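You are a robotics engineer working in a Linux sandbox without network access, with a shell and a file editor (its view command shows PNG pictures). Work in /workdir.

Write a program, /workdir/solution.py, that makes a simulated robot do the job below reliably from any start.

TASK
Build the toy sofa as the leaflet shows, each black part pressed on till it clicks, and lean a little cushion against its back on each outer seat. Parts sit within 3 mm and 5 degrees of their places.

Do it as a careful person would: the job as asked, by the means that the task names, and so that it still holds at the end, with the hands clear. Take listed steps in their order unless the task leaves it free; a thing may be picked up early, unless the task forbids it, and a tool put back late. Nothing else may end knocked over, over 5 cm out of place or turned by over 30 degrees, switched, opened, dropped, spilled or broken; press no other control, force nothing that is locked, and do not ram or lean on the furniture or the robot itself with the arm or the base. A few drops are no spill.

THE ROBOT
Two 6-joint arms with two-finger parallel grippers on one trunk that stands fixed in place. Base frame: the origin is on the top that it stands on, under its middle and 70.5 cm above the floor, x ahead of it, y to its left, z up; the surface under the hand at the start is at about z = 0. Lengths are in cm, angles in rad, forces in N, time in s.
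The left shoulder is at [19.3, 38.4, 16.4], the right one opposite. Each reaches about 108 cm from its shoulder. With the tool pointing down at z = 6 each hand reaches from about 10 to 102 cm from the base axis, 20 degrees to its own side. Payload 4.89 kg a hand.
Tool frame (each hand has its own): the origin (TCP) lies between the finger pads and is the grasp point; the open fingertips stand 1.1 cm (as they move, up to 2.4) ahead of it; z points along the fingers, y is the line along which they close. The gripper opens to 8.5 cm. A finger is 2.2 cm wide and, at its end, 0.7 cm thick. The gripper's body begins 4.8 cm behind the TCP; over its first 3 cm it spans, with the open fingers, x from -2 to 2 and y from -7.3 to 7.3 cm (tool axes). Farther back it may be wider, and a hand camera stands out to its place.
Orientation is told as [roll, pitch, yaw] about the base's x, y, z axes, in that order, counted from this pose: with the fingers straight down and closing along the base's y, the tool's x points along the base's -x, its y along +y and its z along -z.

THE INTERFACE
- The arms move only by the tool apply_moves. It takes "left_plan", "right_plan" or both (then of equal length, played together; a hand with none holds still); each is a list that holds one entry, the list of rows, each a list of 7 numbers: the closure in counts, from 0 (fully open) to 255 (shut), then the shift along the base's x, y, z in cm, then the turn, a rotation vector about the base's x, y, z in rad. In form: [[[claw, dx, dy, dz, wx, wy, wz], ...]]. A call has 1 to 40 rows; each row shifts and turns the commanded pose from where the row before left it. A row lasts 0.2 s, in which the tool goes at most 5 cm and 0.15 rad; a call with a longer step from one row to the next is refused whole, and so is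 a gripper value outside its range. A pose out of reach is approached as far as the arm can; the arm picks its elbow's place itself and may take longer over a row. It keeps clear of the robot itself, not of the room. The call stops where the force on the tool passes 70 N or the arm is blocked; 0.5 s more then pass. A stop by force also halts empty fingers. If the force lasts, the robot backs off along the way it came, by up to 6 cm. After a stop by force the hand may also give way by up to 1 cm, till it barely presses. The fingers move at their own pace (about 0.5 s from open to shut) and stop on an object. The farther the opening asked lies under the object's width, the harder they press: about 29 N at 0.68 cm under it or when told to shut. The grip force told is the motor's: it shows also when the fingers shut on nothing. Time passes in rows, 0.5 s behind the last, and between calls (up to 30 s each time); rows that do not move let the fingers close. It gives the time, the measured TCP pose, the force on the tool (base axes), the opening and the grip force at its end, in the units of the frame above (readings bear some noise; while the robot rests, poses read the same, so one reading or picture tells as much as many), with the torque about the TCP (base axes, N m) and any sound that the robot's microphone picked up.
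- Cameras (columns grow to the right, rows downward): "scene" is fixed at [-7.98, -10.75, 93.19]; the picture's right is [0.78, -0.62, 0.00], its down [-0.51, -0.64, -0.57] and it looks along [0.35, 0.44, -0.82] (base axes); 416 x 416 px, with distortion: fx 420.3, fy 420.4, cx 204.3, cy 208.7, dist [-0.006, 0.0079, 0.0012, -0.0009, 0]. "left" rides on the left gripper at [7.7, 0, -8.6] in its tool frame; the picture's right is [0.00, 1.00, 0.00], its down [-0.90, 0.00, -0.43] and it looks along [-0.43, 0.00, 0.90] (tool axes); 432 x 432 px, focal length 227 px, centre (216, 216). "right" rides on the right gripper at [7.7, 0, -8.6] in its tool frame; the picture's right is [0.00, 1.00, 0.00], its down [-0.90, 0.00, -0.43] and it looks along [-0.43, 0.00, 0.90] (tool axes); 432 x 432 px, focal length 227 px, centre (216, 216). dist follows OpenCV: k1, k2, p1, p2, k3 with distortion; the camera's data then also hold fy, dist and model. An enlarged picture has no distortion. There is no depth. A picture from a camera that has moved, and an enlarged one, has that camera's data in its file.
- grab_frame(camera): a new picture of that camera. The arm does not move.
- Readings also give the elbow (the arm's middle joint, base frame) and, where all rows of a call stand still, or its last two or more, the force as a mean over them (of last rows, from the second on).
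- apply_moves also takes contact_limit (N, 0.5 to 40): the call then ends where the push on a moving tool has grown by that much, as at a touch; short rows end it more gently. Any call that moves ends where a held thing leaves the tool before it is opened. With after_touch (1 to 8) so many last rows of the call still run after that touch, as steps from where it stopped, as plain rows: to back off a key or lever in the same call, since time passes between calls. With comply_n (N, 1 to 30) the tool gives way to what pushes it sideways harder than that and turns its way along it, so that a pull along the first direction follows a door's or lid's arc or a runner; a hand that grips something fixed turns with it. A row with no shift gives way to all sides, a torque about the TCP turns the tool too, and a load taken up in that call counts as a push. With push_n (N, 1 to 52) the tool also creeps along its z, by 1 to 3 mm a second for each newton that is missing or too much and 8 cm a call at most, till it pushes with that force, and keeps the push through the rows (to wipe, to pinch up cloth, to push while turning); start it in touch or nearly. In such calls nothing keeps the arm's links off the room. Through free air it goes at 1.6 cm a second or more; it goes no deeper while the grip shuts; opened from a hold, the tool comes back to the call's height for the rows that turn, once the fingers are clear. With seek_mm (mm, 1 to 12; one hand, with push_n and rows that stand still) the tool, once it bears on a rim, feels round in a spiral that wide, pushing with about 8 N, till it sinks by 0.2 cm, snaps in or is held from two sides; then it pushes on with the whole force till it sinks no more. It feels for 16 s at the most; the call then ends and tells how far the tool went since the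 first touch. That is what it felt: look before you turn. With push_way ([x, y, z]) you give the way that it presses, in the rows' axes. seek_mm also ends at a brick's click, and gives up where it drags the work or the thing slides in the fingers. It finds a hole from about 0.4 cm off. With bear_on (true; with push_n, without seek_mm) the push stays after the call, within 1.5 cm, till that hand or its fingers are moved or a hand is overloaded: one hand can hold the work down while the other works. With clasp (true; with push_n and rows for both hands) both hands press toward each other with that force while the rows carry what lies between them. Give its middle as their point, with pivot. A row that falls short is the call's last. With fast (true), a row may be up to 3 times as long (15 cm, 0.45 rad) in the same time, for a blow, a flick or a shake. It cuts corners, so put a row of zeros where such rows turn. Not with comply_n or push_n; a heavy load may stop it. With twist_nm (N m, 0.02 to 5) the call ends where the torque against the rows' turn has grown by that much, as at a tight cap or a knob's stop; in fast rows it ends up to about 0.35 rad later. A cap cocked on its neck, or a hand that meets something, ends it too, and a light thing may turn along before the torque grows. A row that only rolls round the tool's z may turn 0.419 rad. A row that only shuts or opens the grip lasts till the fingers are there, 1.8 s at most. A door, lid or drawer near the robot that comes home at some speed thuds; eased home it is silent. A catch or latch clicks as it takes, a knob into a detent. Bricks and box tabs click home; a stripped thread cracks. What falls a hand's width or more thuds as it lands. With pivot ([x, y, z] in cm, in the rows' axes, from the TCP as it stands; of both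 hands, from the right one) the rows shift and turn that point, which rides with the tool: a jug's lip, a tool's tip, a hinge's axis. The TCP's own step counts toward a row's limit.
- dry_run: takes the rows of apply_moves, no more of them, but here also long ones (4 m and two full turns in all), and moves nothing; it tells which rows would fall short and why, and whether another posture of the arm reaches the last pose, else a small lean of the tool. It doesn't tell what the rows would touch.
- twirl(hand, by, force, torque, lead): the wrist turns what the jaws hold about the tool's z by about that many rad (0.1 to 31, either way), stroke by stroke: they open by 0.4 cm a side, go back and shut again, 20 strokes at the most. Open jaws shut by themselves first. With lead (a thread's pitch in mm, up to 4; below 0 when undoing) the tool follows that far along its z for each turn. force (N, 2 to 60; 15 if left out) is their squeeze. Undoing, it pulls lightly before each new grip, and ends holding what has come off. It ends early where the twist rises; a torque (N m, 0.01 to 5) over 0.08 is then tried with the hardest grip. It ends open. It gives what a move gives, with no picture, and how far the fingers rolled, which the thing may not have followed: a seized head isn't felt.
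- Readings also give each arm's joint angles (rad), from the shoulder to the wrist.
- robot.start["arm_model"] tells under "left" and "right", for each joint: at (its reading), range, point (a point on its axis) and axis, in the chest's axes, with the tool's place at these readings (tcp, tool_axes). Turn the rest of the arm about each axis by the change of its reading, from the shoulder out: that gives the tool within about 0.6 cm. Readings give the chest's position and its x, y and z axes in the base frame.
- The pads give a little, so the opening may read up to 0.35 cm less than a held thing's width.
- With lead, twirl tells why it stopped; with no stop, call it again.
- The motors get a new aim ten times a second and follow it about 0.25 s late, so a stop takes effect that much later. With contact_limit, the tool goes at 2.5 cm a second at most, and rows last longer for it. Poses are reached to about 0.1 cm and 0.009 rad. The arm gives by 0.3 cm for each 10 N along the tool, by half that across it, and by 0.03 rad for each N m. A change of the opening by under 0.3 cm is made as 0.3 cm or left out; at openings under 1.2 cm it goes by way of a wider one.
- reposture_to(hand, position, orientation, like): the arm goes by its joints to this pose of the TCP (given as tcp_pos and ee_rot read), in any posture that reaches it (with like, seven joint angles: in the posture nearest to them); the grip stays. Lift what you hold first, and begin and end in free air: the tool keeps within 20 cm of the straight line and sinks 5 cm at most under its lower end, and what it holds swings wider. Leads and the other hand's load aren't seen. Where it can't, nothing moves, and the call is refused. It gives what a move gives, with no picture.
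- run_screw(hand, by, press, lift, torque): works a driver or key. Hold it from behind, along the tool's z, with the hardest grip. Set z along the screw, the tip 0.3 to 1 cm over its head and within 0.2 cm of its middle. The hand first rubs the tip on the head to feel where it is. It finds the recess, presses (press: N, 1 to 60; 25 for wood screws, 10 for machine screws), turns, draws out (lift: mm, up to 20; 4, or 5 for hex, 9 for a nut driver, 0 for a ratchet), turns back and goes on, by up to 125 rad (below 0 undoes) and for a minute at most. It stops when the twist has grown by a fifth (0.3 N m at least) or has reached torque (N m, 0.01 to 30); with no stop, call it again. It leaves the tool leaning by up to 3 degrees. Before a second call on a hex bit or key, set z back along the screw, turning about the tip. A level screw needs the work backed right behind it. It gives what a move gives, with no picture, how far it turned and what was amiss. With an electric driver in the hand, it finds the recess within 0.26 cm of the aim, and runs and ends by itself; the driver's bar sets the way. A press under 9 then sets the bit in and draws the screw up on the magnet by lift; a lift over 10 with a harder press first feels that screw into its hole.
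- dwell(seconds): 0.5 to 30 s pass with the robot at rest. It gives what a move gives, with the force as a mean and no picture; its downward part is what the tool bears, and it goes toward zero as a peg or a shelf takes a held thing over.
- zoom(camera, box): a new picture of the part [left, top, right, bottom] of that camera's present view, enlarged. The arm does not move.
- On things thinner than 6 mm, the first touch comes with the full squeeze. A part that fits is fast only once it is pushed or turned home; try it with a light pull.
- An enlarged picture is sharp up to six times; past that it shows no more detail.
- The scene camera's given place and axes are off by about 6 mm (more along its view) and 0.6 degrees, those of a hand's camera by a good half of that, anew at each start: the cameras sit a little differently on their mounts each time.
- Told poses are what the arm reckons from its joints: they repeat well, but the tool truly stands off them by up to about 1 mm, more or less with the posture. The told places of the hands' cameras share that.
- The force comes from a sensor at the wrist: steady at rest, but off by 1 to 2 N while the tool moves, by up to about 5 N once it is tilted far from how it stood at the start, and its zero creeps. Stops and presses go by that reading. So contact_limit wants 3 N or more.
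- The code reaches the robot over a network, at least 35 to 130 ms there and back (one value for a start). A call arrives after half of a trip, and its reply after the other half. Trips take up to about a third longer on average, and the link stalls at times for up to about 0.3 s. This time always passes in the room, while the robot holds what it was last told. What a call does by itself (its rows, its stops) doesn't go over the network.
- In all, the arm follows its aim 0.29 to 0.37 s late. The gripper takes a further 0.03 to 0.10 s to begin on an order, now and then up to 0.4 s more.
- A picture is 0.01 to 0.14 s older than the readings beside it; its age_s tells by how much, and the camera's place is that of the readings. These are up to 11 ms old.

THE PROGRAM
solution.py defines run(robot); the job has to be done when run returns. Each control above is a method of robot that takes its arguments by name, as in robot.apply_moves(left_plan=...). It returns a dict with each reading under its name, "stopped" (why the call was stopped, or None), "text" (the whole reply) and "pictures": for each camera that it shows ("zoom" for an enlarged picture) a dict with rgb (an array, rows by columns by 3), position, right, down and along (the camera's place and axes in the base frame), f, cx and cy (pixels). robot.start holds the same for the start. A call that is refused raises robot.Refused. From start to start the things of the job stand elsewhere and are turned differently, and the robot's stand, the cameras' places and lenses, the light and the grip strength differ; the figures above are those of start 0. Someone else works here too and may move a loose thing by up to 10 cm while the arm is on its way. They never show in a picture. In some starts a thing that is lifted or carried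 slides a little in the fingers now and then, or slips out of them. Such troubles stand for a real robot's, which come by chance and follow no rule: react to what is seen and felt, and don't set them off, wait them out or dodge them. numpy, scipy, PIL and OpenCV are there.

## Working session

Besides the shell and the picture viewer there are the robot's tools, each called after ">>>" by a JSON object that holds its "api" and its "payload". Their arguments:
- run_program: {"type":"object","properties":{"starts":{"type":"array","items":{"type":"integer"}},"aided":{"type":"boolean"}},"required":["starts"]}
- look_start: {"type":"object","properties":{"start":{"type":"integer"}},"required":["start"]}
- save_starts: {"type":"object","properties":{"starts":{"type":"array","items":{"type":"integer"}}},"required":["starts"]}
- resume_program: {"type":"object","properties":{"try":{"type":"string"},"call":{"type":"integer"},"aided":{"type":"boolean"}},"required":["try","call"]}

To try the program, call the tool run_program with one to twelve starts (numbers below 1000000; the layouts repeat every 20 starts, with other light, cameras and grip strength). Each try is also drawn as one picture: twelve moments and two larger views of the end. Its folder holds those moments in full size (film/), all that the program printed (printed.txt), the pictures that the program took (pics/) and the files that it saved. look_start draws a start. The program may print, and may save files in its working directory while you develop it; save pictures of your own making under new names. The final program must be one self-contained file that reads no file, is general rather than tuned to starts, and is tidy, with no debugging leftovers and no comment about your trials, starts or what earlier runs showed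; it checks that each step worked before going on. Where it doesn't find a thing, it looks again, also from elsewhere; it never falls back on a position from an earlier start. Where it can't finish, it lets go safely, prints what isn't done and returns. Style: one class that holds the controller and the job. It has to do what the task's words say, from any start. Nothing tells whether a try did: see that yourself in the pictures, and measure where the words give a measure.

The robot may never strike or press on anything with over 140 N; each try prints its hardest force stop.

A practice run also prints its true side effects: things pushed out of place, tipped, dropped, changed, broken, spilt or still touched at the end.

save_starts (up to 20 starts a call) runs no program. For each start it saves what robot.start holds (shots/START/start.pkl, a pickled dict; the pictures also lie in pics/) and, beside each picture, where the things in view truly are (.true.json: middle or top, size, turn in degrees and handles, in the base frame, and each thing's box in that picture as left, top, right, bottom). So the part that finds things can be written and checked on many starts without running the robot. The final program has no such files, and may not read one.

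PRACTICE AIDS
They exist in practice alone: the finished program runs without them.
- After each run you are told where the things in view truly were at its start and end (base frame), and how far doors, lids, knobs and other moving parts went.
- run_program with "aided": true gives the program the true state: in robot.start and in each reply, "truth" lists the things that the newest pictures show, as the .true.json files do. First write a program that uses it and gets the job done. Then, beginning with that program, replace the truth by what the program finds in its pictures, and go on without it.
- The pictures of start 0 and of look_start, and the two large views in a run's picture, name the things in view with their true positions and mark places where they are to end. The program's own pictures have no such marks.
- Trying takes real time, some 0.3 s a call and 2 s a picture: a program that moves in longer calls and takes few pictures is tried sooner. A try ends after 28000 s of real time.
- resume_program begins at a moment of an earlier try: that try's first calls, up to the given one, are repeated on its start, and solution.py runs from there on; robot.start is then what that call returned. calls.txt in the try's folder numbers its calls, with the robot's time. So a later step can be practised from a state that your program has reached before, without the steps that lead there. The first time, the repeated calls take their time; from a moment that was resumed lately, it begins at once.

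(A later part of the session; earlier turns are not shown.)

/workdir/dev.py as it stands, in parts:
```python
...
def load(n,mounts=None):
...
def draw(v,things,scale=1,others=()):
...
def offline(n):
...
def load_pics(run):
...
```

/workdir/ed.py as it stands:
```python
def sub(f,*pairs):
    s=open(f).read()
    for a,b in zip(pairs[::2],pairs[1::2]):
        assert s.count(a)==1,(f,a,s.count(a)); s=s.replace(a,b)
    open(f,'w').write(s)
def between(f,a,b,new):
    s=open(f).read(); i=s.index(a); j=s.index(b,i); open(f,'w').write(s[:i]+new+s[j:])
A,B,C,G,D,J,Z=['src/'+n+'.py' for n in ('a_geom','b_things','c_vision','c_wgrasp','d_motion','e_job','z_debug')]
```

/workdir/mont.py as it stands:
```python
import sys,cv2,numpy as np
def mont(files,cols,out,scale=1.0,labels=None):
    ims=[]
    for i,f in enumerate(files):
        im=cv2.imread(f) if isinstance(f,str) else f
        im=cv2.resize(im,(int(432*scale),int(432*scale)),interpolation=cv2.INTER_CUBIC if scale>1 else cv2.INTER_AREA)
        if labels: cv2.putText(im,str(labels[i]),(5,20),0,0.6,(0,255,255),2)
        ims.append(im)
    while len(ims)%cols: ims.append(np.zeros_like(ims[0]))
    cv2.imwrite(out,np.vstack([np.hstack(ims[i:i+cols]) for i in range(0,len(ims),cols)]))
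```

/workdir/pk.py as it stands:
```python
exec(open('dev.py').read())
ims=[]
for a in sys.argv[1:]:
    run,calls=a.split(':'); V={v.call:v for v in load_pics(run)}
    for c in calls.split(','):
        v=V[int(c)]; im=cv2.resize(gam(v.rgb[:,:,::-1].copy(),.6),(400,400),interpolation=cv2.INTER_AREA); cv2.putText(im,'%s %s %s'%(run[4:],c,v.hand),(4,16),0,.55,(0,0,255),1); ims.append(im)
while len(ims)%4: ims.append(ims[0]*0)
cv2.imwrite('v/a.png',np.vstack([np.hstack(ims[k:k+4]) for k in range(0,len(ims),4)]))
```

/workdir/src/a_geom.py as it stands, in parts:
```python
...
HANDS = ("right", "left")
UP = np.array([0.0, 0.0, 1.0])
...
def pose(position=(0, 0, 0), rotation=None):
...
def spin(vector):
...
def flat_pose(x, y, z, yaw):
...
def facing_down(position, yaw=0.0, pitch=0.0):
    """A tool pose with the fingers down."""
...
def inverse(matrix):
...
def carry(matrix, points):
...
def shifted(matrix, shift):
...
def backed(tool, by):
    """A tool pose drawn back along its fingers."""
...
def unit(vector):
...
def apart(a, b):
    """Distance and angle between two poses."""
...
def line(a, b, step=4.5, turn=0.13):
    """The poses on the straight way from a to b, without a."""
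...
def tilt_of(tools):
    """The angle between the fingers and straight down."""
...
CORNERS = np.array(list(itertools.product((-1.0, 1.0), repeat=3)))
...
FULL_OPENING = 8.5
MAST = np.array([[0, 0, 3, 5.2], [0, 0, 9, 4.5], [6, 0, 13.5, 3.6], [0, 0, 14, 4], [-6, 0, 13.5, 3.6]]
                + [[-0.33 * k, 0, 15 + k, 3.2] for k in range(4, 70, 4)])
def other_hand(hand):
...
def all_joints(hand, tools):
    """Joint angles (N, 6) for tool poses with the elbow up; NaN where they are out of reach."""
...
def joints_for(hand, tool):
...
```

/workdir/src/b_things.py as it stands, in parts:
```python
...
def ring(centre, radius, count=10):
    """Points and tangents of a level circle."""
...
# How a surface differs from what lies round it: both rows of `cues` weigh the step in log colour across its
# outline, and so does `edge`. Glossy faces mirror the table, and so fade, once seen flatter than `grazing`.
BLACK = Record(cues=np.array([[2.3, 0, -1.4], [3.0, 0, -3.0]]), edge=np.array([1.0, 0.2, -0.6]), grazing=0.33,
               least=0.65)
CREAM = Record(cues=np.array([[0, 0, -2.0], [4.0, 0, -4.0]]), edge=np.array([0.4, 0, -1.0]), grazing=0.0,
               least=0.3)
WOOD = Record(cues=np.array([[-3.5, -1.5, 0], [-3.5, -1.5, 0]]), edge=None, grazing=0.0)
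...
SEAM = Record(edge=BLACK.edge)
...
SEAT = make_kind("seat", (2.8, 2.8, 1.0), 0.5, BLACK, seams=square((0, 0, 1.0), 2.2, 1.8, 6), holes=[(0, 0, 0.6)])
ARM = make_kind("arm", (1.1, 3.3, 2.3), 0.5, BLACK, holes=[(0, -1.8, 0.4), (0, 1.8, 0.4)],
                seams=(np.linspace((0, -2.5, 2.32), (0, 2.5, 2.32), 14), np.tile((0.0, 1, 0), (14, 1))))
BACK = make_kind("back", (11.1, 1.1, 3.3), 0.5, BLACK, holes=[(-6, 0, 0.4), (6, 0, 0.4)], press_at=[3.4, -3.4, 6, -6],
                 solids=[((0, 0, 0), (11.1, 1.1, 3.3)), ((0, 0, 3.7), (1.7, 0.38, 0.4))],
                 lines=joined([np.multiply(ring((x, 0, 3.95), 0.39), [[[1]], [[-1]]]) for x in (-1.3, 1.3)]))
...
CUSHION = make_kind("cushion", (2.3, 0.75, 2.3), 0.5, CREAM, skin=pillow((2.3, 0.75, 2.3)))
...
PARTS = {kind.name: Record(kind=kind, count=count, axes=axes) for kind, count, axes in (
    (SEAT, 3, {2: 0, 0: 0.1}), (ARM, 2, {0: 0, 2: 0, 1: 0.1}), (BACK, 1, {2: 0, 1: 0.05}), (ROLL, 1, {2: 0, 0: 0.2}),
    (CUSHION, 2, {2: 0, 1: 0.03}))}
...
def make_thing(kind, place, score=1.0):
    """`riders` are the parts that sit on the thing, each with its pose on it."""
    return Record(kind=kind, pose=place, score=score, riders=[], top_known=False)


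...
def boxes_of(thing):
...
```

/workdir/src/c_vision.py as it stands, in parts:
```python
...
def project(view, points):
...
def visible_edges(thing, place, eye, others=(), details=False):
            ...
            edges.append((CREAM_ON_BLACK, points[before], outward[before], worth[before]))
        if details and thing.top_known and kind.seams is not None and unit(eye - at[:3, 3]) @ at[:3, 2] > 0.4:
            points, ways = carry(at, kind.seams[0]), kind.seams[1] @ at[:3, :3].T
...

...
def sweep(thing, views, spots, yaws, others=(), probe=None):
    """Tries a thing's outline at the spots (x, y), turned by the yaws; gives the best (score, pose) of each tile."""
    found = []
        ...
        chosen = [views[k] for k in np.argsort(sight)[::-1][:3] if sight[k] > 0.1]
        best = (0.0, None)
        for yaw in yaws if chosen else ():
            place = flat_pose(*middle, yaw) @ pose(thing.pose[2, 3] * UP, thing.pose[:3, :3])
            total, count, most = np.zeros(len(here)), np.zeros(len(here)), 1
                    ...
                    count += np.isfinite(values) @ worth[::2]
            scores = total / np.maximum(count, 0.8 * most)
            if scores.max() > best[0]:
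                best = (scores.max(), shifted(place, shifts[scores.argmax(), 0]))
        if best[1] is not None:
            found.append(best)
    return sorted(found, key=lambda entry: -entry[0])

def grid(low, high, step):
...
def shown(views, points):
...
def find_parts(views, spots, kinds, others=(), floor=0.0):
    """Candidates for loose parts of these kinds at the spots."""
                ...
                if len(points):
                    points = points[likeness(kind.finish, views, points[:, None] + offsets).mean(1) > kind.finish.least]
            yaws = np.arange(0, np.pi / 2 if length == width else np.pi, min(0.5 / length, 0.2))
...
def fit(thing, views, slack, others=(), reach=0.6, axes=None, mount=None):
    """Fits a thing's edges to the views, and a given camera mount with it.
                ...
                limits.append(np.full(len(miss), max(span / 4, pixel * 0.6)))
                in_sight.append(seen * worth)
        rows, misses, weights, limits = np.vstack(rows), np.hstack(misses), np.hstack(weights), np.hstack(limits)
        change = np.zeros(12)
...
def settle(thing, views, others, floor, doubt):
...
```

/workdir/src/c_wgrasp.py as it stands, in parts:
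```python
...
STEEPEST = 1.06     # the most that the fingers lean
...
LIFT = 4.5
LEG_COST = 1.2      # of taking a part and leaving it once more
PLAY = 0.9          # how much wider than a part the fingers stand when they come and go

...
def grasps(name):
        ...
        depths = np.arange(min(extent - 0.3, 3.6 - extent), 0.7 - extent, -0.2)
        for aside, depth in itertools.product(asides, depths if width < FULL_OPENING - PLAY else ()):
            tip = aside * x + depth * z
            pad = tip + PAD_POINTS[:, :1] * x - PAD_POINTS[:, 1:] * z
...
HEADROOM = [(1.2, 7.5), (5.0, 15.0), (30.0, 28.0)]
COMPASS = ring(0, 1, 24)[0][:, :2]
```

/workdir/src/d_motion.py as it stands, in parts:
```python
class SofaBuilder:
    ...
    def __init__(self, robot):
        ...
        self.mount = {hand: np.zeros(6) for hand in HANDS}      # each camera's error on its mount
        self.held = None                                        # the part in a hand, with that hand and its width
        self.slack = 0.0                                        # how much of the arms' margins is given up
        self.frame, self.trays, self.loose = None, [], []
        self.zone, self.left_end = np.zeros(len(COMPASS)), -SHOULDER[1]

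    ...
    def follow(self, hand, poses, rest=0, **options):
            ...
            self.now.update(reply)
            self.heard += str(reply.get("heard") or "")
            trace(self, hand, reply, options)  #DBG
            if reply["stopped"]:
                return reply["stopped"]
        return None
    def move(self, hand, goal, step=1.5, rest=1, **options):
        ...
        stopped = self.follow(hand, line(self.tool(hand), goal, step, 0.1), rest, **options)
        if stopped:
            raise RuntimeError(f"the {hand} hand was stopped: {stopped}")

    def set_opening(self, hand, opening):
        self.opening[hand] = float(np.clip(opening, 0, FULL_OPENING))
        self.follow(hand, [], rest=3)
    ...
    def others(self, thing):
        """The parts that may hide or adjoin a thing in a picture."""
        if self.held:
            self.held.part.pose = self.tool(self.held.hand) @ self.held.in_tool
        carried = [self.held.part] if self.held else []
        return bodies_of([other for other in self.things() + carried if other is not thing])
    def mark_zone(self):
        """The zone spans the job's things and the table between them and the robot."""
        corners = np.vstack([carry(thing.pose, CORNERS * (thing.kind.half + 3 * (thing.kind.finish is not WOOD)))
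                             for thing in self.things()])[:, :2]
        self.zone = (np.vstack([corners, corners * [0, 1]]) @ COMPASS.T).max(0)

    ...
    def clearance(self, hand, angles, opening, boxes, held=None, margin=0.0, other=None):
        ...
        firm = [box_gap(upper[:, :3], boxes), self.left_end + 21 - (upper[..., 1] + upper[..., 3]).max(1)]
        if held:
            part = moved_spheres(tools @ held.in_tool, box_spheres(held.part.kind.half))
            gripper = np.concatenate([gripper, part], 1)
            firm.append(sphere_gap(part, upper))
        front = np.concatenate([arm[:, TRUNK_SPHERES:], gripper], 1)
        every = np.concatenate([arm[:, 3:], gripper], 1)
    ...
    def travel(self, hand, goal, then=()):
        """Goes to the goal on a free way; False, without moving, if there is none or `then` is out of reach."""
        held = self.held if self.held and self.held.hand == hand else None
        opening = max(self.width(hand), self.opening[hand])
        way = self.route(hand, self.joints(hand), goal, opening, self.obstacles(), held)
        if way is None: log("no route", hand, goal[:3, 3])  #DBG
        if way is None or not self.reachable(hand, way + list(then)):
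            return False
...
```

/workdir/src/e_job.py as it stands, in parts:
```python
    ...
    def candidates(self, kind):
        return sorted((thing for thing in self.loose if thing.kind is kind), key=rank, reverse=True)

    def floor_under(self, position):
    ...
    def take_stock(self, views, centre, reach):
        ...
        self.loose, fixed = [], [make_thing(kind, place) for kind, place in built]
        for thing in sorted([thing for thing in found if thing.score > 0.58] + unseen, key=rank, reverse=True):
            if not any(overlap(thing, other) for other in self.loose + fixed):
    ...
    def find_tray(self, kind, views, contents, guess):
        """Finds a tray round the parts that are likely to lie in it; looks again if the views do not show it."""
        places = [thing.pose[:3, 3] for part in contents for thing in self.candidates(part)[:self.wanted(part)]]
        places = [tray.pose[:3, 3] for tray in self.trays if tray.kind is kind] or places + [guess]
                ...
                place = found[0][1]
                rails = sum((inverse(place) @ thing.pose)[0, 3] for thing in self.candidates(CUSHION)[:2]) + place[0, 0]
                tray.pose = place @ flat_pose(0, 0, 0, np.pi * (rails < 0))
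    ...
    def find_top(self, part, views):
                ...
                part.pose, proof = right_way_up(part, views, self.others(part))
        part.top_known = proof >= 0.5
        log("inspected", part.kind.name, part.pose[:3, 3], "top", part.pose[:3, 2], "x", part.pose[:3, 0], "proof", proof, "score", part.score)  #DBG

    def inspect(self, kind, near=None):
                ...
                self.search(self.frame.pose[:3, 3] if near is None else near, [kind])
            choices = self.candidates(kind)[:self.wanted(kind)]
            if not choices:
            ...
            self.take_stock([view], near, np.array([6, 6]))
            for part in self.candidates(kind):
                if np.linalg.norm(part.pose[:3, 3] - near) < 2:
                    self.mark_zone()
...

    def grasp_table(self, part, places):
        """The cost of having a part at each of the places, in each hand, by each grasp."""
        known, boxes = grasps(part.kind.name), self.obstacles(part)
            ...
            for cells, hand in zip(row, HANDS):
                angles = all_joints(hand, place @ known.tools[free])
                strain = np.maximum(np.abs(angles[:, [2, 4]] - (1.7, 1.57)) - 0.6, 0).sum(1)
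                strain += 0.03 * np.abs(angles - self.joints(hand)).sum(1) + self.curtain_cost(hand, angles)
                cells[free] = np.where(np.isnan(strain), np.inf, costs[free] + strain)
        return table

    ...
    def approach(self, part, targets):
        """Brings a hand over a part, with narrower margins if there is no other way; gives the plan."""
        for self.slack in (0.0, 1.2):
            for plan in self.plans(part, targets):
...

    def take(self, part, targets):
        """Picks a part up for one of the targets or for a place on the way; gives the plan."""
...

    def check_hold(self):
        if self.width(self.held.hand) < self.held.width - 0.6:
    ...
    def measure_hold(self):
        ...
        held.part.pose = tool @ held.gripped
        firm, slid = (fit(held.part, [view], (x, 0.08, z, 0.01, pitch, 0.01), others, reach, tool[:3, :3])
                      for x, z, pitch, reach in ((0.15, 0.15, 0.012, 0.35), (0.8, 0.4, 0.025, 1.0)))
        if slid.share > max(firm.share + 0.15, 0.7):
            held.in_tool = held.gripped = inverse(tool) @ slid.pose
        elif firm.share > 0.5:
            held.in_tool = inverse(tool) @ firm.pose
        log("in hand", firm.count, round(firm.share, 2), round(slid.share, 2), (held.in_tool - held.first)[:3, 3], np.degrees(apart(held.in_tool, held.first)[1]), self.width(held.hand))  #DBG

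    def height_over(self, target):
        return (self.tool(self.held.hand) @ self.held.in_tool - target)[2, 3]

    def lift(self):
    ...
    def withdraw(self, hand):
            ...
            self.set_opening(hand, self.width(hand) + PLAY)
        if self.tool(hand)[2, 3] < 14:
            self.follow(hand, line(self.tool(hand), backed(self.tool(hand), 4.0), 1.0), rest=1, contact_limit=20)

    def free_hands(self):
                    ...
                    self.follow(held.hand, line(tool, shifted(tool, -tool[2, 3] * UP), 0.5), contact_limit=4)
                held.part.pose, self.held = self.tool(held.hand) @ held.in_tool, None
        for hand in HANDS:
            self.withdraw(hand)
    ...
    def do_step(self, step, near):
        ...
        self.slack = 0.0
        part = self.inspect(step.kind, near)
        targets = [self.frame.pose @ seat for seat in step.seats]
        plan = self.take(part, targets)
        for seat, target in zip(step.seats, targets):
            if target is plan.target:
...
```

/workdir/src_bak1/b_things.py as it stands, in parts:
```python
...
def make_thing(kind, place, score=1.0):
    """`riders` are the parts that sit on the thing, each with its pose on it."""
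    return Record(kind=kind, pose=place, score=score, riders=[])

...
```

```bash
cd /workdir && python3 - <<'E'
exec(open('ed.py').read())
sub(G,'''COMPASS = ring(0, 1, 24)[0][:, :2]
''','''COMPASS = ring(0, 1, 24)[0][:, :2]
UPPER_ARM_MARGIN = 2.1
SLACK = 1.2         # how much of their margins the arms give up where there is no other way
''')
sub(D,'''        self.slack = 0.0                                        # how much of the arms' margins is given up
''','''        self.slack = 0.0                                        # how much of the arms' margins is given up
        self.bumps = {hand: [] for hand in HANDS}               # postures in which an arm was blocked
''','''        if stopped:
            raise RuntimeError(f"the {hand} hand was stopped on its way: {stopped}")
''','''        if stopped:
            if "blocked" in stopped:
                self.bumps[hand].append(self.joints(hand))
            raise RuntimeError(f"the {hand} hand was stopped on its way: {stopped}")
''')
sub(J,'for self.slack in (0.0, 1.2):','for self.slack in (0.0, SLACK):')
E
(python3 t8.py 0 7 12 14 17 > t8a.txt 2>&1 &) ; cat > t16.py <<'E'
exec(open('dev.py').read())
run=sys.argv[1]; calls=list(map(int,sys.argv[2].split(','))); at=np.array([*map(float,sys.argv[3].split(',')),1.5])
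V=[v for v in load_pics(run) if v.call in calls]; print([v.call for v in V])
spots=grid(at[:2]-4,at[:2]+4,.3); F=find_parts(V,spots,[SEAT,ARM]); F.sort(key=rank,reverse=True); ims=[]
for t in F[:6]:
    s=t.score; p=t.pose[:3,3].copy(); settle(t,V,[],.5,.1); print(t.kind.name,np.abs(t.pose[2,:3]).argmax(),p,'%.2f'%s,'->',t.pose[:3,3],'%.2f'%t.score,'%.2f'%fit(t,V,[1e-3]*6,reach=.2).share)
for v in V:
  for t in [None]+F[:2]:
    im=draw(v,[t] if t else [],4); u=(project(v,at)*4).astype(int); r=int(4*5.5*v.f/np.linalg.norm(v.pose[:3,3]-at)); im=cv2.copyMakeBorder(im,r,r,r,r,0)[u[1]:u[1]+2*r,u[0]:u[0]+2*r]; ims.append(cv2.resize(im,(330,330)))
cv2.imwrite('v/a.png',np.vstack([np.hstack(ims[k:k+3]) for k in range(0,len(ims),3)]))
E
python3 t16.py 015_start8 44,47,42,43,45,46 27.1,-20.8
```

```text
[44, 47]
seat 2 [ 27.   -20.9    1.25] 0.76 -> [ 27.1  -20.81   1.49] 0.91 0.99
seat 2 [ 26.7  -20.9    1.25] 0.49 -> [ 27.1  -20.81   1.49] 0.91 0.99
arm 0 [ 26.7  -21.2    1.35] 0.47 -> [ 26.74 -21.32   1.59] 0.59 0.69
arm 0 [ 27.   -21.2    1.35] 0.43 -> [ 26.75 -21.32   1.59] 0.60 0.68
arm 2 [ 25.8  -20.9    2.55] 0.36 -> [ 25.91 -21.04   2.8 ] 0.37 0.38
seat 0 [ 26.1  -21.5    3.05] 0.41 -> [ 25.99 -21.4    3.3 ] 0.40 0.41
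```

View /workdir/v/a.png

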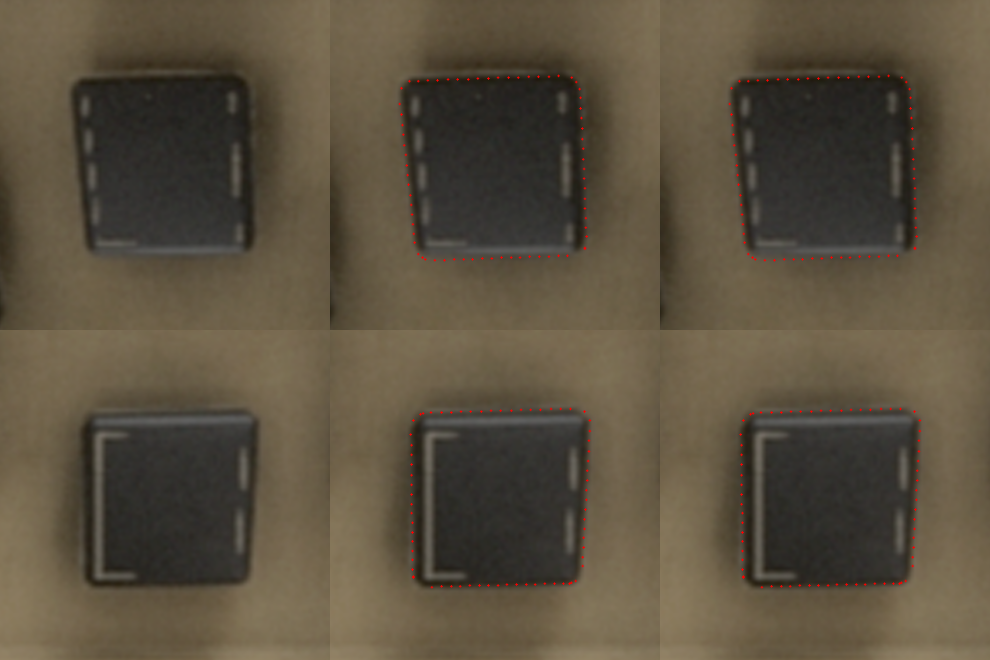

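```bash
cd /workdir && python3 - <<'E'
exec(open('ed.py').read())
sub(C,'''    """Tries a thing's outline at the spots (x, y), turned by the yaws; gives the best (score, pose) of each tile."""''','''    """Tries a thing's outline at the spots (x, y), turned by the yaws; gives the peaks as (score, pose), best first."""''',
'''        best = (0.0, None)
        for yaw in yaws if chosen else ():
''','''        places, scores = [], []
        for yaw in yaws if chosen else ():
''','''            scores = total / np.maximum(count, 0.8 * most)
            if scores.max() > best[0]:
                best = (scores.max(), shifted(place, shifts[scores.argmax(), 0]))
        if best[1] is not None:
            found.append(best)
''','''            places.append(place)
            scores.append(total / np.maximum(count, 0.8 * most))
        scores = np.reshape(scores, (-1, len(here)))
        for _ in range(3):
            if scores.max(initial=0) > 0:
                turn, spot = np.unravel_index(scores.argmax(), scores.shape)
                found.append((scores[turn, spot], shifted(places[turn], shifts[spot, 0])))
                scores[:, np.linalg.norm(here - here[spot], axis=1) < 3] = 0
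''')
E
python3 t16.py 014_start2 125,131,134 27.8,-18.6; cat t8a.txt
```

```text
[125, 131, 134]
seat 2 [ 27.7  -18.4    1.25] 0.68 -> [ 27.79 -18.58   1.46] 0.86 0.94
arm 0 [ 27.4  -18.1    1.35] 0.52 -> [ 27.36 -18.07   1.53] 0.56 0.63
arm 1 [ 29.2  -18.7    3.55] 0.59 -> [ 29.12 -18.42   3.78] 0.54 0.52
seat 2 [ 27.7  -17.8    1.25] 0.45 -> [ 27.79 -18.02   1.5 ] 0.62 0.78
arm 0 [ 27.4  -17.8    1.35] 0.39 -> [ 27.31 -17.54   1.52] 0.41 0.59
seat 0 [ 29.2  -18.1    3.05] 0.45 -> [ 29.26 -18.02   3.3 ] 0.54 0.69
0 11s lse:R0/0[25] rse:R0/0[17] mse:R0/0[17] lar:L0/0[36]L30/60[36] rar:R0/0[28]R45/45[31] bba:L0/0[19] hhe:L0/0[22] lcu:R15/1[20] rcu:R15/1[20]
7 6s lse:L0/0[22] rse:R0/0[18] mse:L0/0[18] lar:L0/0[25] rar:L15/15[32]L45/45[32] bba:L0/0[19] hhe:L15/15[16] lcu:L15/1[22] rcu:R30/16[22]
12 6s lse:R0/0[21] rse:R0/0[16] mse:R0/0[17] lar:L15/15[38]R60/30[30] rar:L45/45[26] bba:L0/0[20] hhe:L0/0[22] lcu:R15/1[22] rcu:R15/1[22]
14 6s lse:L0/0[25] rse:R0/0[16] mse:L0/0[17] lar:L15/15[24] rar:L15/15[17]L30/60[31] bba:L0/0[19] hhe:L0/0[26] lcu:L15/1[23] rcu:R30/16[23]
17 7s lse:R0/0[16] rse:R0/0[24] mse:R0/0[25] lar:L15/15[29] rar:L0/0[38]R45/45[33] bba:L0/0[16] hhe:L0/0[26] lcu:R15/1[16] rcu:R30/16[22]
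```

View /workdir/v/a.png

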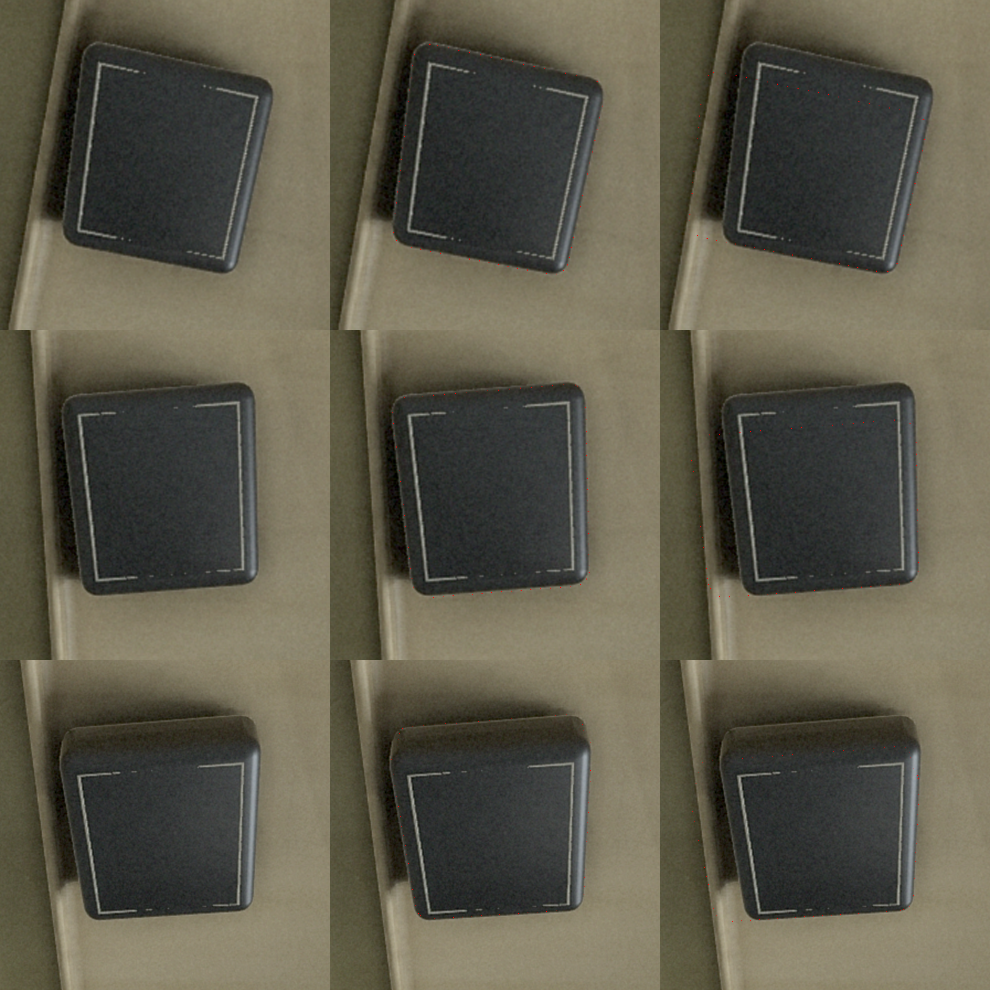

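```bash
cd /workdir && python3 - <<'E'
exec(open('ed.py').read())
sub(C,'if details and thing.top_known and kind.seams','if details and kind.seams','''                in_sight.append(seen * worth)
''','''                in_sight.append(worth * (weight > 0.4 if finish is SEAM else seen))
''')
sub(B,', riders=[], top_known=False)',', riders=[])')
sub(J,'''        part.top_known = proof >= 0.5
''','')
E
for c in 125 131 134; do python3 t16.py 014_start2 $c 27.8,-18.6 | head -4; done;  python3 ih2.py "se ar" 014_start0 014_start1 014_start2 014_start3
```

```text
[125]
seat 2 [ 27.7  -18.4    1.25] 0.71 -> [ 27.8  -18.59   1.44] 0.88 0.98
arm 1 [ 28.   -19.6    3.55] 0.61 -> [ 27.98 -19.25   3.79] 0.40 0.61
seat 2 [ 28.   -17.8    1.25] 0.51 -> [ 27.8  -18.02   1.47] 0.66 0.78
[131]
seat 2 [ 28.   -18.7    1.25] 0.70 -> [ 27.82 -18.58   1.43] 0.89 0.99
seat 2 [ 27.7  -17.8    1.25] 0.53 -> [ 27.82 -18.03   1.46] 0.70 0.84
arm 1 [ 28.   -19.6    3.55] 0.60 -> [ 28.07 -19.49   3.8 ] 0.57 0.61
[134]
seat 2 [ 27.7  -18.4    1.25] 0.68 -> [ 27.79 -18.58   1.48] 0.85 0.96
arm 1 [ 29.5  -18.4    3.55] 0.74 -> [ 29.54 -18.63   3.79] 0.63 0.72
arm 0 [ 27.4  -18.1    1.35] 0.63 -> [ 27.43 -18.06   1.61] 0.67 0.73
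t0 ar 190 | 0.64 x 0.19 z-0.02 r  0.3 | 0.64 x 0.21 z-0.06 r  0.8  
t0 ar 247 | 0.69 x 0.03 z-0.01 r  0.2 | 0.84 x 0.14 z-0.26 r  0.6  <<
t1 se 72 | 0.49 x 0.08 z 0.11 r -0.0 | 0.86 x 0.00 z 0.40 r  1.4  <<
t1 se 94 | 0.77 x 0.05 z 0.23 r  0.4 | 1.00 x-0.06 z 0.33 r  1.4  <<
t1 se 97 | 0.80 x 0.07 z 0.22 r  0.3 | 1.00 x-0.09 z 0.32 r  1.5  <<
t2 se 145 | 0.70 x 0.04 z 0.08 r  0.0 | 0.94 x-0.35 z 0.40 r  0.8  <<
t2 se 148 | 0.61 x-0.17 z 0.00 r  0.1 | 0.71 x-0.33 z 0.28 r  0.3  
t2 se 157 | 0.63 x 0.09 z 0.11 r  0.0 | 0.94 x-0.33 z-0.48 r -0.4  <<
t2 se 160 | 0.54 x 0.08 z 0.06 r -0.0 | 0.80 x-0.21 z-0.31 r -0.1  <<
t2 se 172 | 0.58 x-0.07 z-0.05 r  0.1 | 0.57 x-0.43 z-0.39 r -0.1  
t2 se 181 | 0.38 x-0.06 z-0.02 r  0.1 | 0.58 x-0.16 z-0.08 r -0.2  <<
t2 ar 359 | 0.92 x 0.13 z 0.00 r  0.1 | 1.00 x 0.15 z-0.03 r  0.1  
t3 se 90 | 0.94 x 0.21 z 0.05 r -0.2 | 1.00 x 0.32 z-0.05 r -0.1  
t3 se 93 | 0.91 x 0.24 z 0.09 r -0.1 | 1.00 x 0.31 z 0.03 r -0.2  
t3 ar 182 | 1.00 x 0.00 z-0.15 r  0.2 | 1.00 x 0.05 z-0.20 r  0.2  
```

```bash
cd /workdir && grep -n -B4 -A6 "MISHAP" runs/015_start5/log.txt | grep -v "stock\|tray" | cut -d: -f2- | cut -c1-190; echo; grep -B4 "MISHAP" runs/015_start6/log.txt | grep -v "tray" | cut -c1-190; grep -A14 "MISHAP" runs/015_start6/log.txt | tail -15 | cut -c1-190; grep -h "cushion .* lean" runs/015*/log.txt | cut -c1-120
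```

```text
33-[79 171s] inspected seat [ 32.1  -15.98   1.49] top [-0.  0.  1.] x [-1.   -0.02 -0.  ] proof 0.728 score 0.992
34-[81 175s] plan right cost 2.381 width 5.6 grasp [0.5  0.   1.26] [ 0.  0. -1.] tilts 0.0 0.0 to [32.48 12.57  3.4 ]
35-[82 175s] hover 92.0 0.957 [ 0.04  0.04 -0.02] 0.255
[84 178s] MISHAP the fingers touched something before they were round the seat 
37-[85 181s] ===== right seat
40-[91 186s] inspected seat [ 30.55 -20.75   1.5 ] top [-0. -0.  1.] x [-1.   -0.06 -0.  ] proof 0.777 score 0.832
41-[95 199s] plan left cost 3.898 width 5.6 grasp [0.   1.7  1.26] [ 0. -0. -1.] tilts 0.0 0.0 to [32.48 12.57  3.4 ]
42-[96 199s] hover 94.0 0.862 [ 0.04  0.17 -0.01] 0.815

[256 457s] stock [ 47.48 -18.54] cu2(47.5,-18.5,2.8)0.97 cu2(47.5,-26.6,2.8)0.70 cu1(54.5,-27.2,1.2)0.62
[256 457s] inspected cushion [ 47.53 -18.49   2.8 ] top [-0.  0.  1.] x [-0.01 -1.    0.  ] proof 0.0 score 0.965
[258 462s] plan right cost 3.844 width 4.6 grasp [0.   1.22 2.62] [ 0.   -0.26 -0.97] tilts 0.262 0.012 to [42.07  0.42  6.63]
[259 462s] hover 44.0 0.636 [ 0.08  0.04 -0.01] 0.12
[261 465s] MISHAP the fingers touched something before they were round the cushion 
--
[265 469s] stock [ 47.6  -18.44] cu2(47.5,-18.5,2.8)0.98 cu2(47.5,-26.6,2.8)0.70 cu1(54.5,-27.2,1.2)0.62
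[265 469s] inspected cushion [ 47.51 -18.49   2.8 ] top [-0. -0.  1.] x [-0. -1. -0.] proof 0.0 score 0.983
[267 472s] plan right cost 3.899 width 4.6 grasp [0.   1.22 2.62] [ 0.   -0.26 -0.97] tilts 0.262 0.012 to [42.07  0.42  6.63]
[268 472s] hover 44.0 0.705 [ 0.07  0.03 -0.01] 0.117
[270 476s] MISHAP the fingers touched something before they were round the cushion 
--
[274 480s] stock [ 47.58 -18.46] cu2(47.5,-18.5,2.8)0.96 cu2(47.5,-26.6,2.8)0.70 cu1(54.5,-27.2,1.2)0.62
[274 480s] inspected cushion [ 47.53 -18.49   2.8 ] top [ 0. -0.  1.] x [-0.01 -1.   -0.  ] proof 0.0 score 0.961
[276 483s] plan right cost 3.899 width 4.6 grasp [0.   1.22 2.62] [ 0.   -0.26 -0.97] tilts 0.262 0.012 to [42.07  0.42  6.63]
[277 483s] hover 44.0 0.682 [ 0.04  0.04 -0.01] 0.193
[279 487s] MISHAP the fingers touched something before they were round the cushion 
[279 487s] MISHAP the fingers touched something before they were round the cushion 
[283 493s] check frame 242.2 0.79 [-0.06 -0.03 -0.  ] 0.042 [0.04 0.03 0.  ]
[289 505s] stock [ 31.   -19.25] cu2(47.5,-18.5,2.8)0.87 cu2(47.5,-25.9,2.8)0.86 cu2(53.6,-27.3,2.3)0.74
[295 520s] stock [22.   31.75] cu2(47.5,-18.5,2.8)0.87 cu2(47.5,-25.9,2.8)0.86 cu2(53.6,-27.3,2.3)0.74
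[295 520s] tray [(0.73, array([ 34.85, -22.45]), 0.0), (0.49, array([ 41.75, -22.45]), 0.0)]
[295 520s] tray [(0.52, array([29.49, 28.92]), 91.8), (0.3, array([25.29, 24.42]), 1.7999999999999998)]
[295 520s] ===== left cushion
[298 535s] stock [ 47.51 -18.51] cu2(47.5,-18.5,2.8)0.99 cu2(47.5,-25.9,2.8)0.86 cu2(53.6,-27.3,2.3)0.74
[298 535s] inspected cushion [ 47.55 -18.48   2.8 ] top [-0.  0.  1.] x [-0.01 -1.    0.  ] proof 0.0 score 0.988
[300 540s] plan right cost 3.91 width 4.6 grasp [ 0.   -1.22  2.62] [ 0.    0.26 -0.97] tilts 0.262 0.012 to [42.02  0.39  6.63]
[301 540s] hover 44.0 0.864 [0.14 0.02 0.01] 0.359
[304 545s] gripped 4.61 32.9 [0.0, 1.0, 0.1] [-0.03 -0.04 -0.03]
[308 551s] check frame 249.4 0.75 [ 0.01  0.05 -0.01] 0.062 [0.04 0.03 0.  ]
[309 551s] in hand 30.0 1.0 1.0 [ 0.1  -0.01  0.09] 0.058 4.61
[312 553s] in hand 30.0 0.93 0.93 [ 0.1  -0.01  0.07] 0.086 4.61
[297 506s] cushion 44.0 1.0 [5.82 1.39 5.05] lean 18.054 0.099 3.808
[327 547s] cushion 44.0 1.0 [5.63 1.43 5.04] lean 17.64 0.215 3.339
[327 547s] cushion 44.0 1.0 [-5.81  1.45  5.05] lean 17.715 0.157 3.397
[300 518s] cushion 44.0 1.0 [5.88 1.4  5.04] lean 17.812 0.132 3.518
[330 555s] cushion 44.0 1.0 [5.56 1.4  5.03] lean 17.963 0.261 3.645
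[330 555s] cushion 44.0 1.0 [-5.91  1.4   5.04] lean 17.54 0.154 3.22
[323 566s] cushion 44.0 1.0 [5.76 1.39 5.04] lean 17.733 0.102 3.514
[351 600s] cushion 44.0 1.0 [5.54 1.37 5.04] lean 17.787 0.275 3.53
[351 600s] cushion 44.0 0.977 [-5.75  1.39  5.04] lean 18.147 0.113 3.918
[306 529s] cushion 44.0 1.0 [5.85 1.4  5.04] lean 18.012 0.124 3.703
[334 568s] cushion 44.0 1.0 [5.46 1.46 5.03] lean 17.858 0.377 3.535
[334 568s] cushion 44.0 1.0 [-5.77  1.41  5.04] lean 17.677 0.12 3.432
```

```bash
cd /workdir && python3 pk.py 015_start6:256,259,286,289
```

```text
(no output)
```

View /workdir/v/a.png

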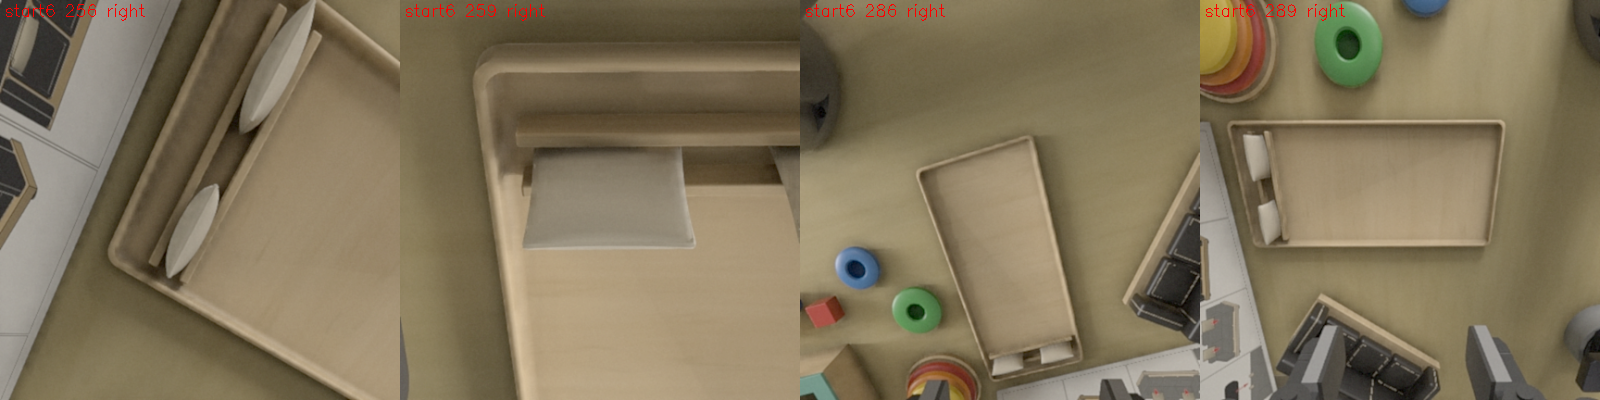

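```bash
cd /workdir && cat > t17.py <<'E'
exec(open('dev.py').read())
import re
for run in sys.argv[1:]:
    L=open(f'runs/{run}/log.txt').read(); V=load_pics(run)
    st=sorted(glob.glob(f'runs/{run}/state_*.pkl'),key=lambda s:int(s.split('_')[-1][:-4]))
    if not st: continue
    b=offline(0); restore(b,pickle.load(open(st[0],'rb'))); c0=int(st[0].split('_')[-1][:-4])
    C=[t.pose[:3,3] for t in b.candidates(CUSHION)[:2]]; mid=np.mean(C,0); tr=[];fa=[]
    end=int(re.search(r'\[(\d+) \d+s\] ===== left cushion',L+'[9999 0s] ===== left cushion')[1])+4
    for v in V:
        if v.call>end or v.call<36 or v.width<8 : continue
        spots=grid(mid[:2]-[6,14],mid[:2]+[14,24],.3); spots=spots[shown([v],np.c_[spots,np.full(len(spots),2.)])]
        for t in find_parts([v],spots,[CUSHION]):
            if t.score<.45: continue
            s=t.score; settle(t,[v],[],*b.floor_under(t.pose[:3,3])); sc=sweep(t,[v],t.pose[None,:2,3],[0.]); sc=sc[0][0] if sc else 0
            d=min(np.linalg.norm(t.pose[:3,3]-c) for c in C); full=shown([v],carry(t.pose,CORNERS*t.kind.half)).mean()
            e='%d/%d/%d%s'%(100*s,100*sc,100*t.score,'p'*int(full<1))
            if d<.5: tr.append((t.score,e))
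            elif d>3.5 and t.score>.55: fa.append((-t.score,e))
    print(run,'T',*[e for _,e in sorted(tr)[:5]],'F',*[e for _,e in sorted(fa)[:5]],flush=True)
E
python3 t17.py 014_start0 014_start1 014_start2 014_start3 015_start5 015_start6 015_start7 015_start9 015_start10
```

```text
014_start0 T 88/77/88 86/77/88 56/81/90 93/82/91 92/85/92 F 52/53/60p
014_start1 T 47/38/53p 96/89/94 64/93/96 98/93/96 96/96/97 F 58/56/62 56/56/61 56/56/60 46/42/59p 59/47/57p
014_start2 T 45/58/64 56/65/64 72/54/72p 68/78/82 87/80/83 F 61/60/66
014_start3 T 84/84/92 88/84/92 97/99/99 95/99/99 F 85/99/99 71/76/88 48/51/61p
015_start5 T 81/73/86 90/84/92 99/87/93 92/94/97 93/96/98 F 56/49/64p
015_start6 T 59/48/61 46/96/86 91/79/89 71/95/93p 94/95/93p F 49/48/64p 50/48/62p 64/58/55p
015_start7 T 89/83/91 85/85/92 93/98/98 64/98/99 95/98/99 F 47/45/58p 55/49/57p
015_start9 T 90/76/88 98/83/91 95/90/92 93/96/93p 93/89/94 F 57/58/59p
015_start10 T 87/81/89 91/90/95 95/92/96 92/93/96 49/94/97p F 62/60/62p 60/63/61 60/57/60 56/50/59
```

```bash
cd /workdir && python3 - <<'E'
exec(open('ed.py').read())
sub(B,'''# outline, and so does `edge`. Glossy faces mirror the table, and so fade, once seen flatter than `grazing`.
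''','''# outline, and so does `edge`. Glossy faces mirror the table, and so fade, once seen flatter than `grazing`.
# A part is looked for where the colour is at least `alike`, and believed in from a score of `sure` on.
''','''               least=0.65)''','''               alike=0.65, sure=0.6)''','''               least=0.3)''','''               alike=0.3, sure=0.76)''')
sub(C,'kind.finish.least','kind.finish.alike')
sub(J,'[thing for thing in found if thing.score > 0.58] + unseen','[thing for thing in found if thing.score > thing.kind.finish.sure] + unseen')
between(D,'''        corners = np.vstack([carry(thing.pose, CORNERS * (thing.kind.half + 3''','''        self.zone =''','''        parts = [part for entry in PARTS.values() for part in self.candidates(entry.kind)]
        corners = np.vstack([carry(thing.pose, CORNERS * (thing.kind.half + 3 * (thing.kind.finish is not WOOD)))
                             for thing in [self.frame] + self.trays + parts])[:, :2]
''')
sub(J,'''        return sorted((thing for thing in self.loose if thing.kind is kind), key=rank, reverse=True)
''','''        """The likeliest loose parts of a kind."""
        return sorted((thing for thing in self.loose if thing.kind is kind), key=rank, reverse=True)[:self.wanted(kind)]
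''','for thing in self.candidates(part)[:self.wanted(part)]]','for thing in self.candidates(part)]','self.candidates(CUSHION)[:2])','self.candidates(CUSHION))',
'choices = self.candidates(kind)[:self.wanted(kind)]','choices = self.candidates(kind)',
'''            for part in self.candidates(kind):
                if np.linalg.norm(part.pose[:3, 3] - near) < 2:''','''            for part in self.loose:
                if part.kind is kind and np.linalg.norm(part.pose[:3, 3] - near) < 2:''')
# in-hand fit along gravity
sub(J,'''        firm, slid = (fit(held.part, [view], (x, 0.08, z, 0.01, pitch, 0.01), others, reach, tool[:3, :3])
                      for x, z, pitch, reach in ((0.15, 0.15, 0.012, 0.35), (0.8, 0.4, 0.025, 1.0)))
''','''        down = unit(tool[2, 1] * tool[:3, 1] - UP)
        axes = np.stack([np.cross(tool[:3, 1], down), tool[:3, 1], down], 1)
        firm, slid = (fit(held.part, [view], (aside, 0.08, sag, 0.01, pitch, 0.01), others, reach, axes)
                      for aside, sag, pitch, reach in ((0.12, 0.2, 0.012, 0.35), (0.2, 0.7, 0.025, 1.0)))
''')
# strain
sub(J,'''                angles = all_joints(hand, place @ known.tools[free])
                strain = np.maximum(np.abs(angles[:, [2, 4]] - (1.7, 1.57)) - 0.6, 0).sum(1)
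                strain += 0.03 * np.abs(angles - self.joints(hand)).sum(1) + self.curtain_cost(hand, angles)
                cells[free] = np.where(np.isnan(strain), np.inf, costs[free] + strain)
''','''                cells[free] = costs[free] + self.strain(hand, place @ known.tools[free])
''','''    def grasp_table(self, part, places):
''','''    def strain(self, hand, tools):
        """How awkward each of these poses is for an arm; inf where it is out of reach."""
        angles = all_joints(hand, tools)
        costs = np.maximum(np.abs(angles[:, [2, 4]] - (1.7, 1.57)) - 0.6, 0).sum(1)
        costs += 0.03 * np.abs(angles - self.joints(hand)).sum(1) + self.curtain_cost(hand, angles)
        return np.where(np.isnan(costs), np.inf, costs)

    def grasp_table(self, part, places):
''')
between(J,'    def take(self, part, targets):','    def check_hold','''    def grip(self, hand, part, grasp, width):
        """With the hand over a part: measures it once more, goes round it and shuts the fingers."""
        view = self.picture(hand, carry(part.pose, CORNERS * (part.kind.half + 1.5)))
        result = fit(part, [view], (0.3, 0.3, 0.05, 0.01, 0.01, 0.05), self.others(part), reach=0.5)
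        log("hover", result.count, result.share, (result.pose - part.pose)[:3, 3], np.degrees(apart(result.pose, part.pose)[1]))  #DBG
        if result.share < 0.5:
            raise RuntimeError(f"the {part.kind.name} is no longer where it was")
        goal = result.pose @ grasp
        self.opening[hand] = min(width + PLAY, FULL_OPENING)
        self.move(hand, backed(goal, 4.0), rest=2)
        stopped = self.follow(hand, line(self.tool(hand), goal, 0.5), rest=1, contact_limit=7)
        if stopped and apart(self.tool(hand), goal)[0] > 0.35:
            raise RuntimeError(f"the fingers touched something before they were round the {part.kind.name}")
        self.set_opening(hand, max(width - 1.0, 0))
        log("gripped", self.width(hand), self.now[hand + "_finger_force"], self.now[hand + "_wrist_force"], (self.tool(hand) - goal)[:3, 3])  #DBG
        if not -0.55 < self.width(hand) - width < 0.3:
            raise RuntimeError(f"the fingers did not close on the {part.kind.name} as planned")
        in_tool = inverse(self.tool(hand)) @ result.pose
        self.held = Record(part=part, hand=hand, width=self.width(hand), origin=result.pose, gripped=in_tool,
                           in_tool=in_tool)
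        self.held.first = in_tool  #DBG
        self.loose = [thing for thing in self.loose if thing is not part]

    def take(self, part, targets):
        """Picks a part up for one of the targets or for a place on the way; gives the plan."""
        plan = self.approach(part, targets)
        log("plan", plan.hand, "cost", plan.cost, "width", plan.width, "grasp", plan.grasp[:3, 3], plan.grasp[:3, 2], "tilts", tilt_of(part.pose @ plan.grasp), tilt_of(plan.target @ plan.grasp), "to", plan.target[:3, 3])  #DBG
        self.grip(plan.hand, part, plan.grasp, plan.width)
        self.lift()
        return plan

    def stand_up(self, part):
        """Stands a lying back up in a tray: one hand lifts it by its edges, and the other one takes it by its faces."""
        self.take(part, [part.pose])
        giver, taker, boxes = self.held.hand, other_hand(self.held.hand), self.obstacles()
        in_tool, width = self.held.in_tool, 2 * BACK.half[1]
        away = np.sign(inverse(in_tool)[0, 3])
        grasp = facing_down((-away * BACK_ASIDE, 0, BACK.half[2] - 1.2), np.pi * (away < 0))
        places = np.array([place for place in self.free_places(part) if place[2, 2] > 0.9
                           and self.is_clear(taker, [place @ grasp], width + PLAY, boxes, other=MAST)])
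        if not len(places):
            raise RuntimeError("there is no room to stand the back up")
        place = places[self.strain(taker, places @ grasp).argmin()]
        meetings = np.array([flat_pose(x, y, 24, yaw) @ pose(rotation=spin((lean, 0, 0))) for x, y, yaw, lean in
                             itertools.product((26, 34), (-10, 0, 10), np.arange(12) * np.pi / 6, (0.8, -0.8))])
        gives, takes = meetings @ inverse(in_tool), meetings @ grasp
        costs = self.strain(giver, gives) + self.strain(taker, takes) + np.where(tilt_of(gives) < STEEPEST, 0, np.inf)
        self.park(taker, meetings[:, :3, 3])
        if not any(self.is_clear(taker, [takes[k], backed(takes[k], HOVER)], width + 3, boxes,
                                 other=self.body(giver, joints_for(giver, gives[k]))) and self.travel(giver, gives[k])
                   for k in np.argsort(costs)[:min(30, np.isfinite(costs).sum())]):
            raise RuntimeError("the hands find no place to meet")
        self.measure_hold()
        part.pose, self.opening[taker] = self.tool(giver) @ self.held.in_tool, width + 3
        log("meet", part.pose[:3, 3], part.pose[:3, 0], self.now[giver + "_wrist_force"], self.now[giver + "_wrist_torque"])  #DBG
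        if not self.travel(taker, backed(part.pose @ grasp, HOVER), [part.pose @ grasp]):
            raise RuntimeError("the second hand does not get to the back")
        self.grip(taker, part, grasp, width)
        self.held.origin = place
        self.set_opening(giver, FULL_OPENING)
        self.move(giver, backed(self.tool(giver), HOVER))
        self.park(giver, [part.pose[:3, 3], place[:3, 3]])
        self.set_down(place)
        return place[:3, 3]

''')
sub(J,'''        part = self.inspect(step.kind, near)
''','''        part = self.inspect(step.kind, near)
        if part.kind is BACK and part.pose[2, 2] < 0.6:
            return self.stand_up(part)
''','''        if self.tool(hand)[2, 3] < 14:
''','''        if self.tool(hand)[2, 3] < 14 or apart(*map(self.tool, HANDS))[0] < 16:
''','''        if held:
            try:
                self.check_hold()
''','''        if held:
            self.withdraw(other_hand(held.hand))
            try:
                self.check_hold()
''')
sub(D,'''        opening = max(self.width(hand), self.opening[hand])
        way = self.route(hand, self.joints(hand), goal, opening, self.obstacles(), held)
''','''        boxes = self.obstacles() + (boxes_of(self.held.part) if self.held and not held else [])
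        way = self.route(hand, self.joints(hand), goal, max(self.width(hand), self.opening[hand]), boxes, held)
''')
sub(G,'''        for aside, depth in itertools.product(asides, depths if width < FULL_OPENING - PLAY else ()):
''','''        beside = (BACK_ASIDE, -BACK_ASIDE) if kind is BACK and axis == 2 else asides
        for aside, depth in itertools.product(beside, depths if width < FULL_OPENING - PLAY else ()):
''','''PLAY = 0.9 ''','''BACK_ASIDE = 4.5    # how far from its middle each of two hands holds the back
PLAY = 0.9 ''')
E
grep -n "def park" -A6 src/d_motion.py | tail -6
```

```text
203-        for tool in self.parking_places(hand, points):
204-            if apart(tool, self.tool(hand))[0] < 1 or self.travel(hand, tool):
205-                return
206-
207-    # ------------------------------------------------------------ looking
208-
```

```bash
cd /workdir && python3 - <<'E'
exec(open('ed.py').read())
sub(D,'''            self.heard += str(reply.get("heard") or "")
''','''            self.heard += str(reply.get("heard") or "")
            if self.held:
                self.held.part.pose = self.tool(self.held.hand) @ self.held.in_tool
''','''        if self.held:
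            self.held.part.pose = self.tool(self.held.hand) @ self.held.in_tool
        carried =''','''        carried =''')
sub(J,'''        held = self.held
        held.part.pose = self.tool(held.hand) @ held.in_tool
        self.set_opening(held.hand, held.width + PLAY)
        self.held = None
''','''        held, self.held = self.held, None
        self.set_opening(held.hand, held.width + PLAY)
''','''                held.part.pose, self.held = self.tool(held.hand) @ held.in_tool, None
''','''                self.held = None
''','''            held.in_tool = inverse(tool) @ firm.pose
''','''            held.in_tool = inverse(tool) @ firm.pose
        held.part.pose = tool @ held.in_tool
''','''        part.pose, self.opening[taker] = self.tool(giver) @ self.held.in_tool, width + 3
''','''        self.opening[taker] = width + 3
''','''        return (self.tool(self.held.hand) @ self.held.in_tool - target)[2, 3]''','''        return (self.held.part.pose - target)[2, 3]''')
E
cat > x4.py <<'E'
def resumed(b):
    plain=SofaBuilder.bring; rng=np.random.default_rng(SEED)
    def bring(self,seat):
        held=self.held; todo=DROPS.get(held.part.kind.name)
        if not todo: return plain(self,seat)
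        share,high,tilt=todo.pop(0); h=held.hand; t=self.tool(h); goal=self.frame.pose@seat@inverse(held.in_tool)
        if share>0:
            way=self.route(h,self.joints(h),shifted(goal,high*UP),self.width(h),self.obstacles(),held); self.follow(h,way[:max(1,int(len(way)*share))],rest=1)
        else: self.move(h,shifted(t,(high-LIFT)*UP))
        t=self.tool(h); self.move(h,pose(t[:3,3],spin(held.part.pose[:3,0]*tilt)@t[:3,:3]))
        o=self.opening[h]; log('DROP',held.part.kind.name,held.part.pose[:3,3]); self.set_opening(h,held.width+2); self.set_opening(h,o)
        raise RuntimeError('dropped on purpose')
    SofaBuilder.bring=bring; b.build()
E
grep "=====" runs/015_start9/log.txt | tr '\n' ' '; cat x4.py > x.py; echo "SEED=0; DROPS={'back':[(0,7,.35)],'head roll':[(.5,6,0)],'cushion':[(0,6,0),(.5,6,0)]}" >> x.py
```

```text
[51 104s] ===== left seat [76 169s] ===== right seat [98 198s] ===== middle seat [123 238s] ===== left arm [145 279s] ===== left arm [173 325s] ===== right arm [195 366s] ===== right arm [222 407s] ===== back [247 449s] ===== head roll [276 490s] ===== left cushion [306 529s] ===== right cushion 
```

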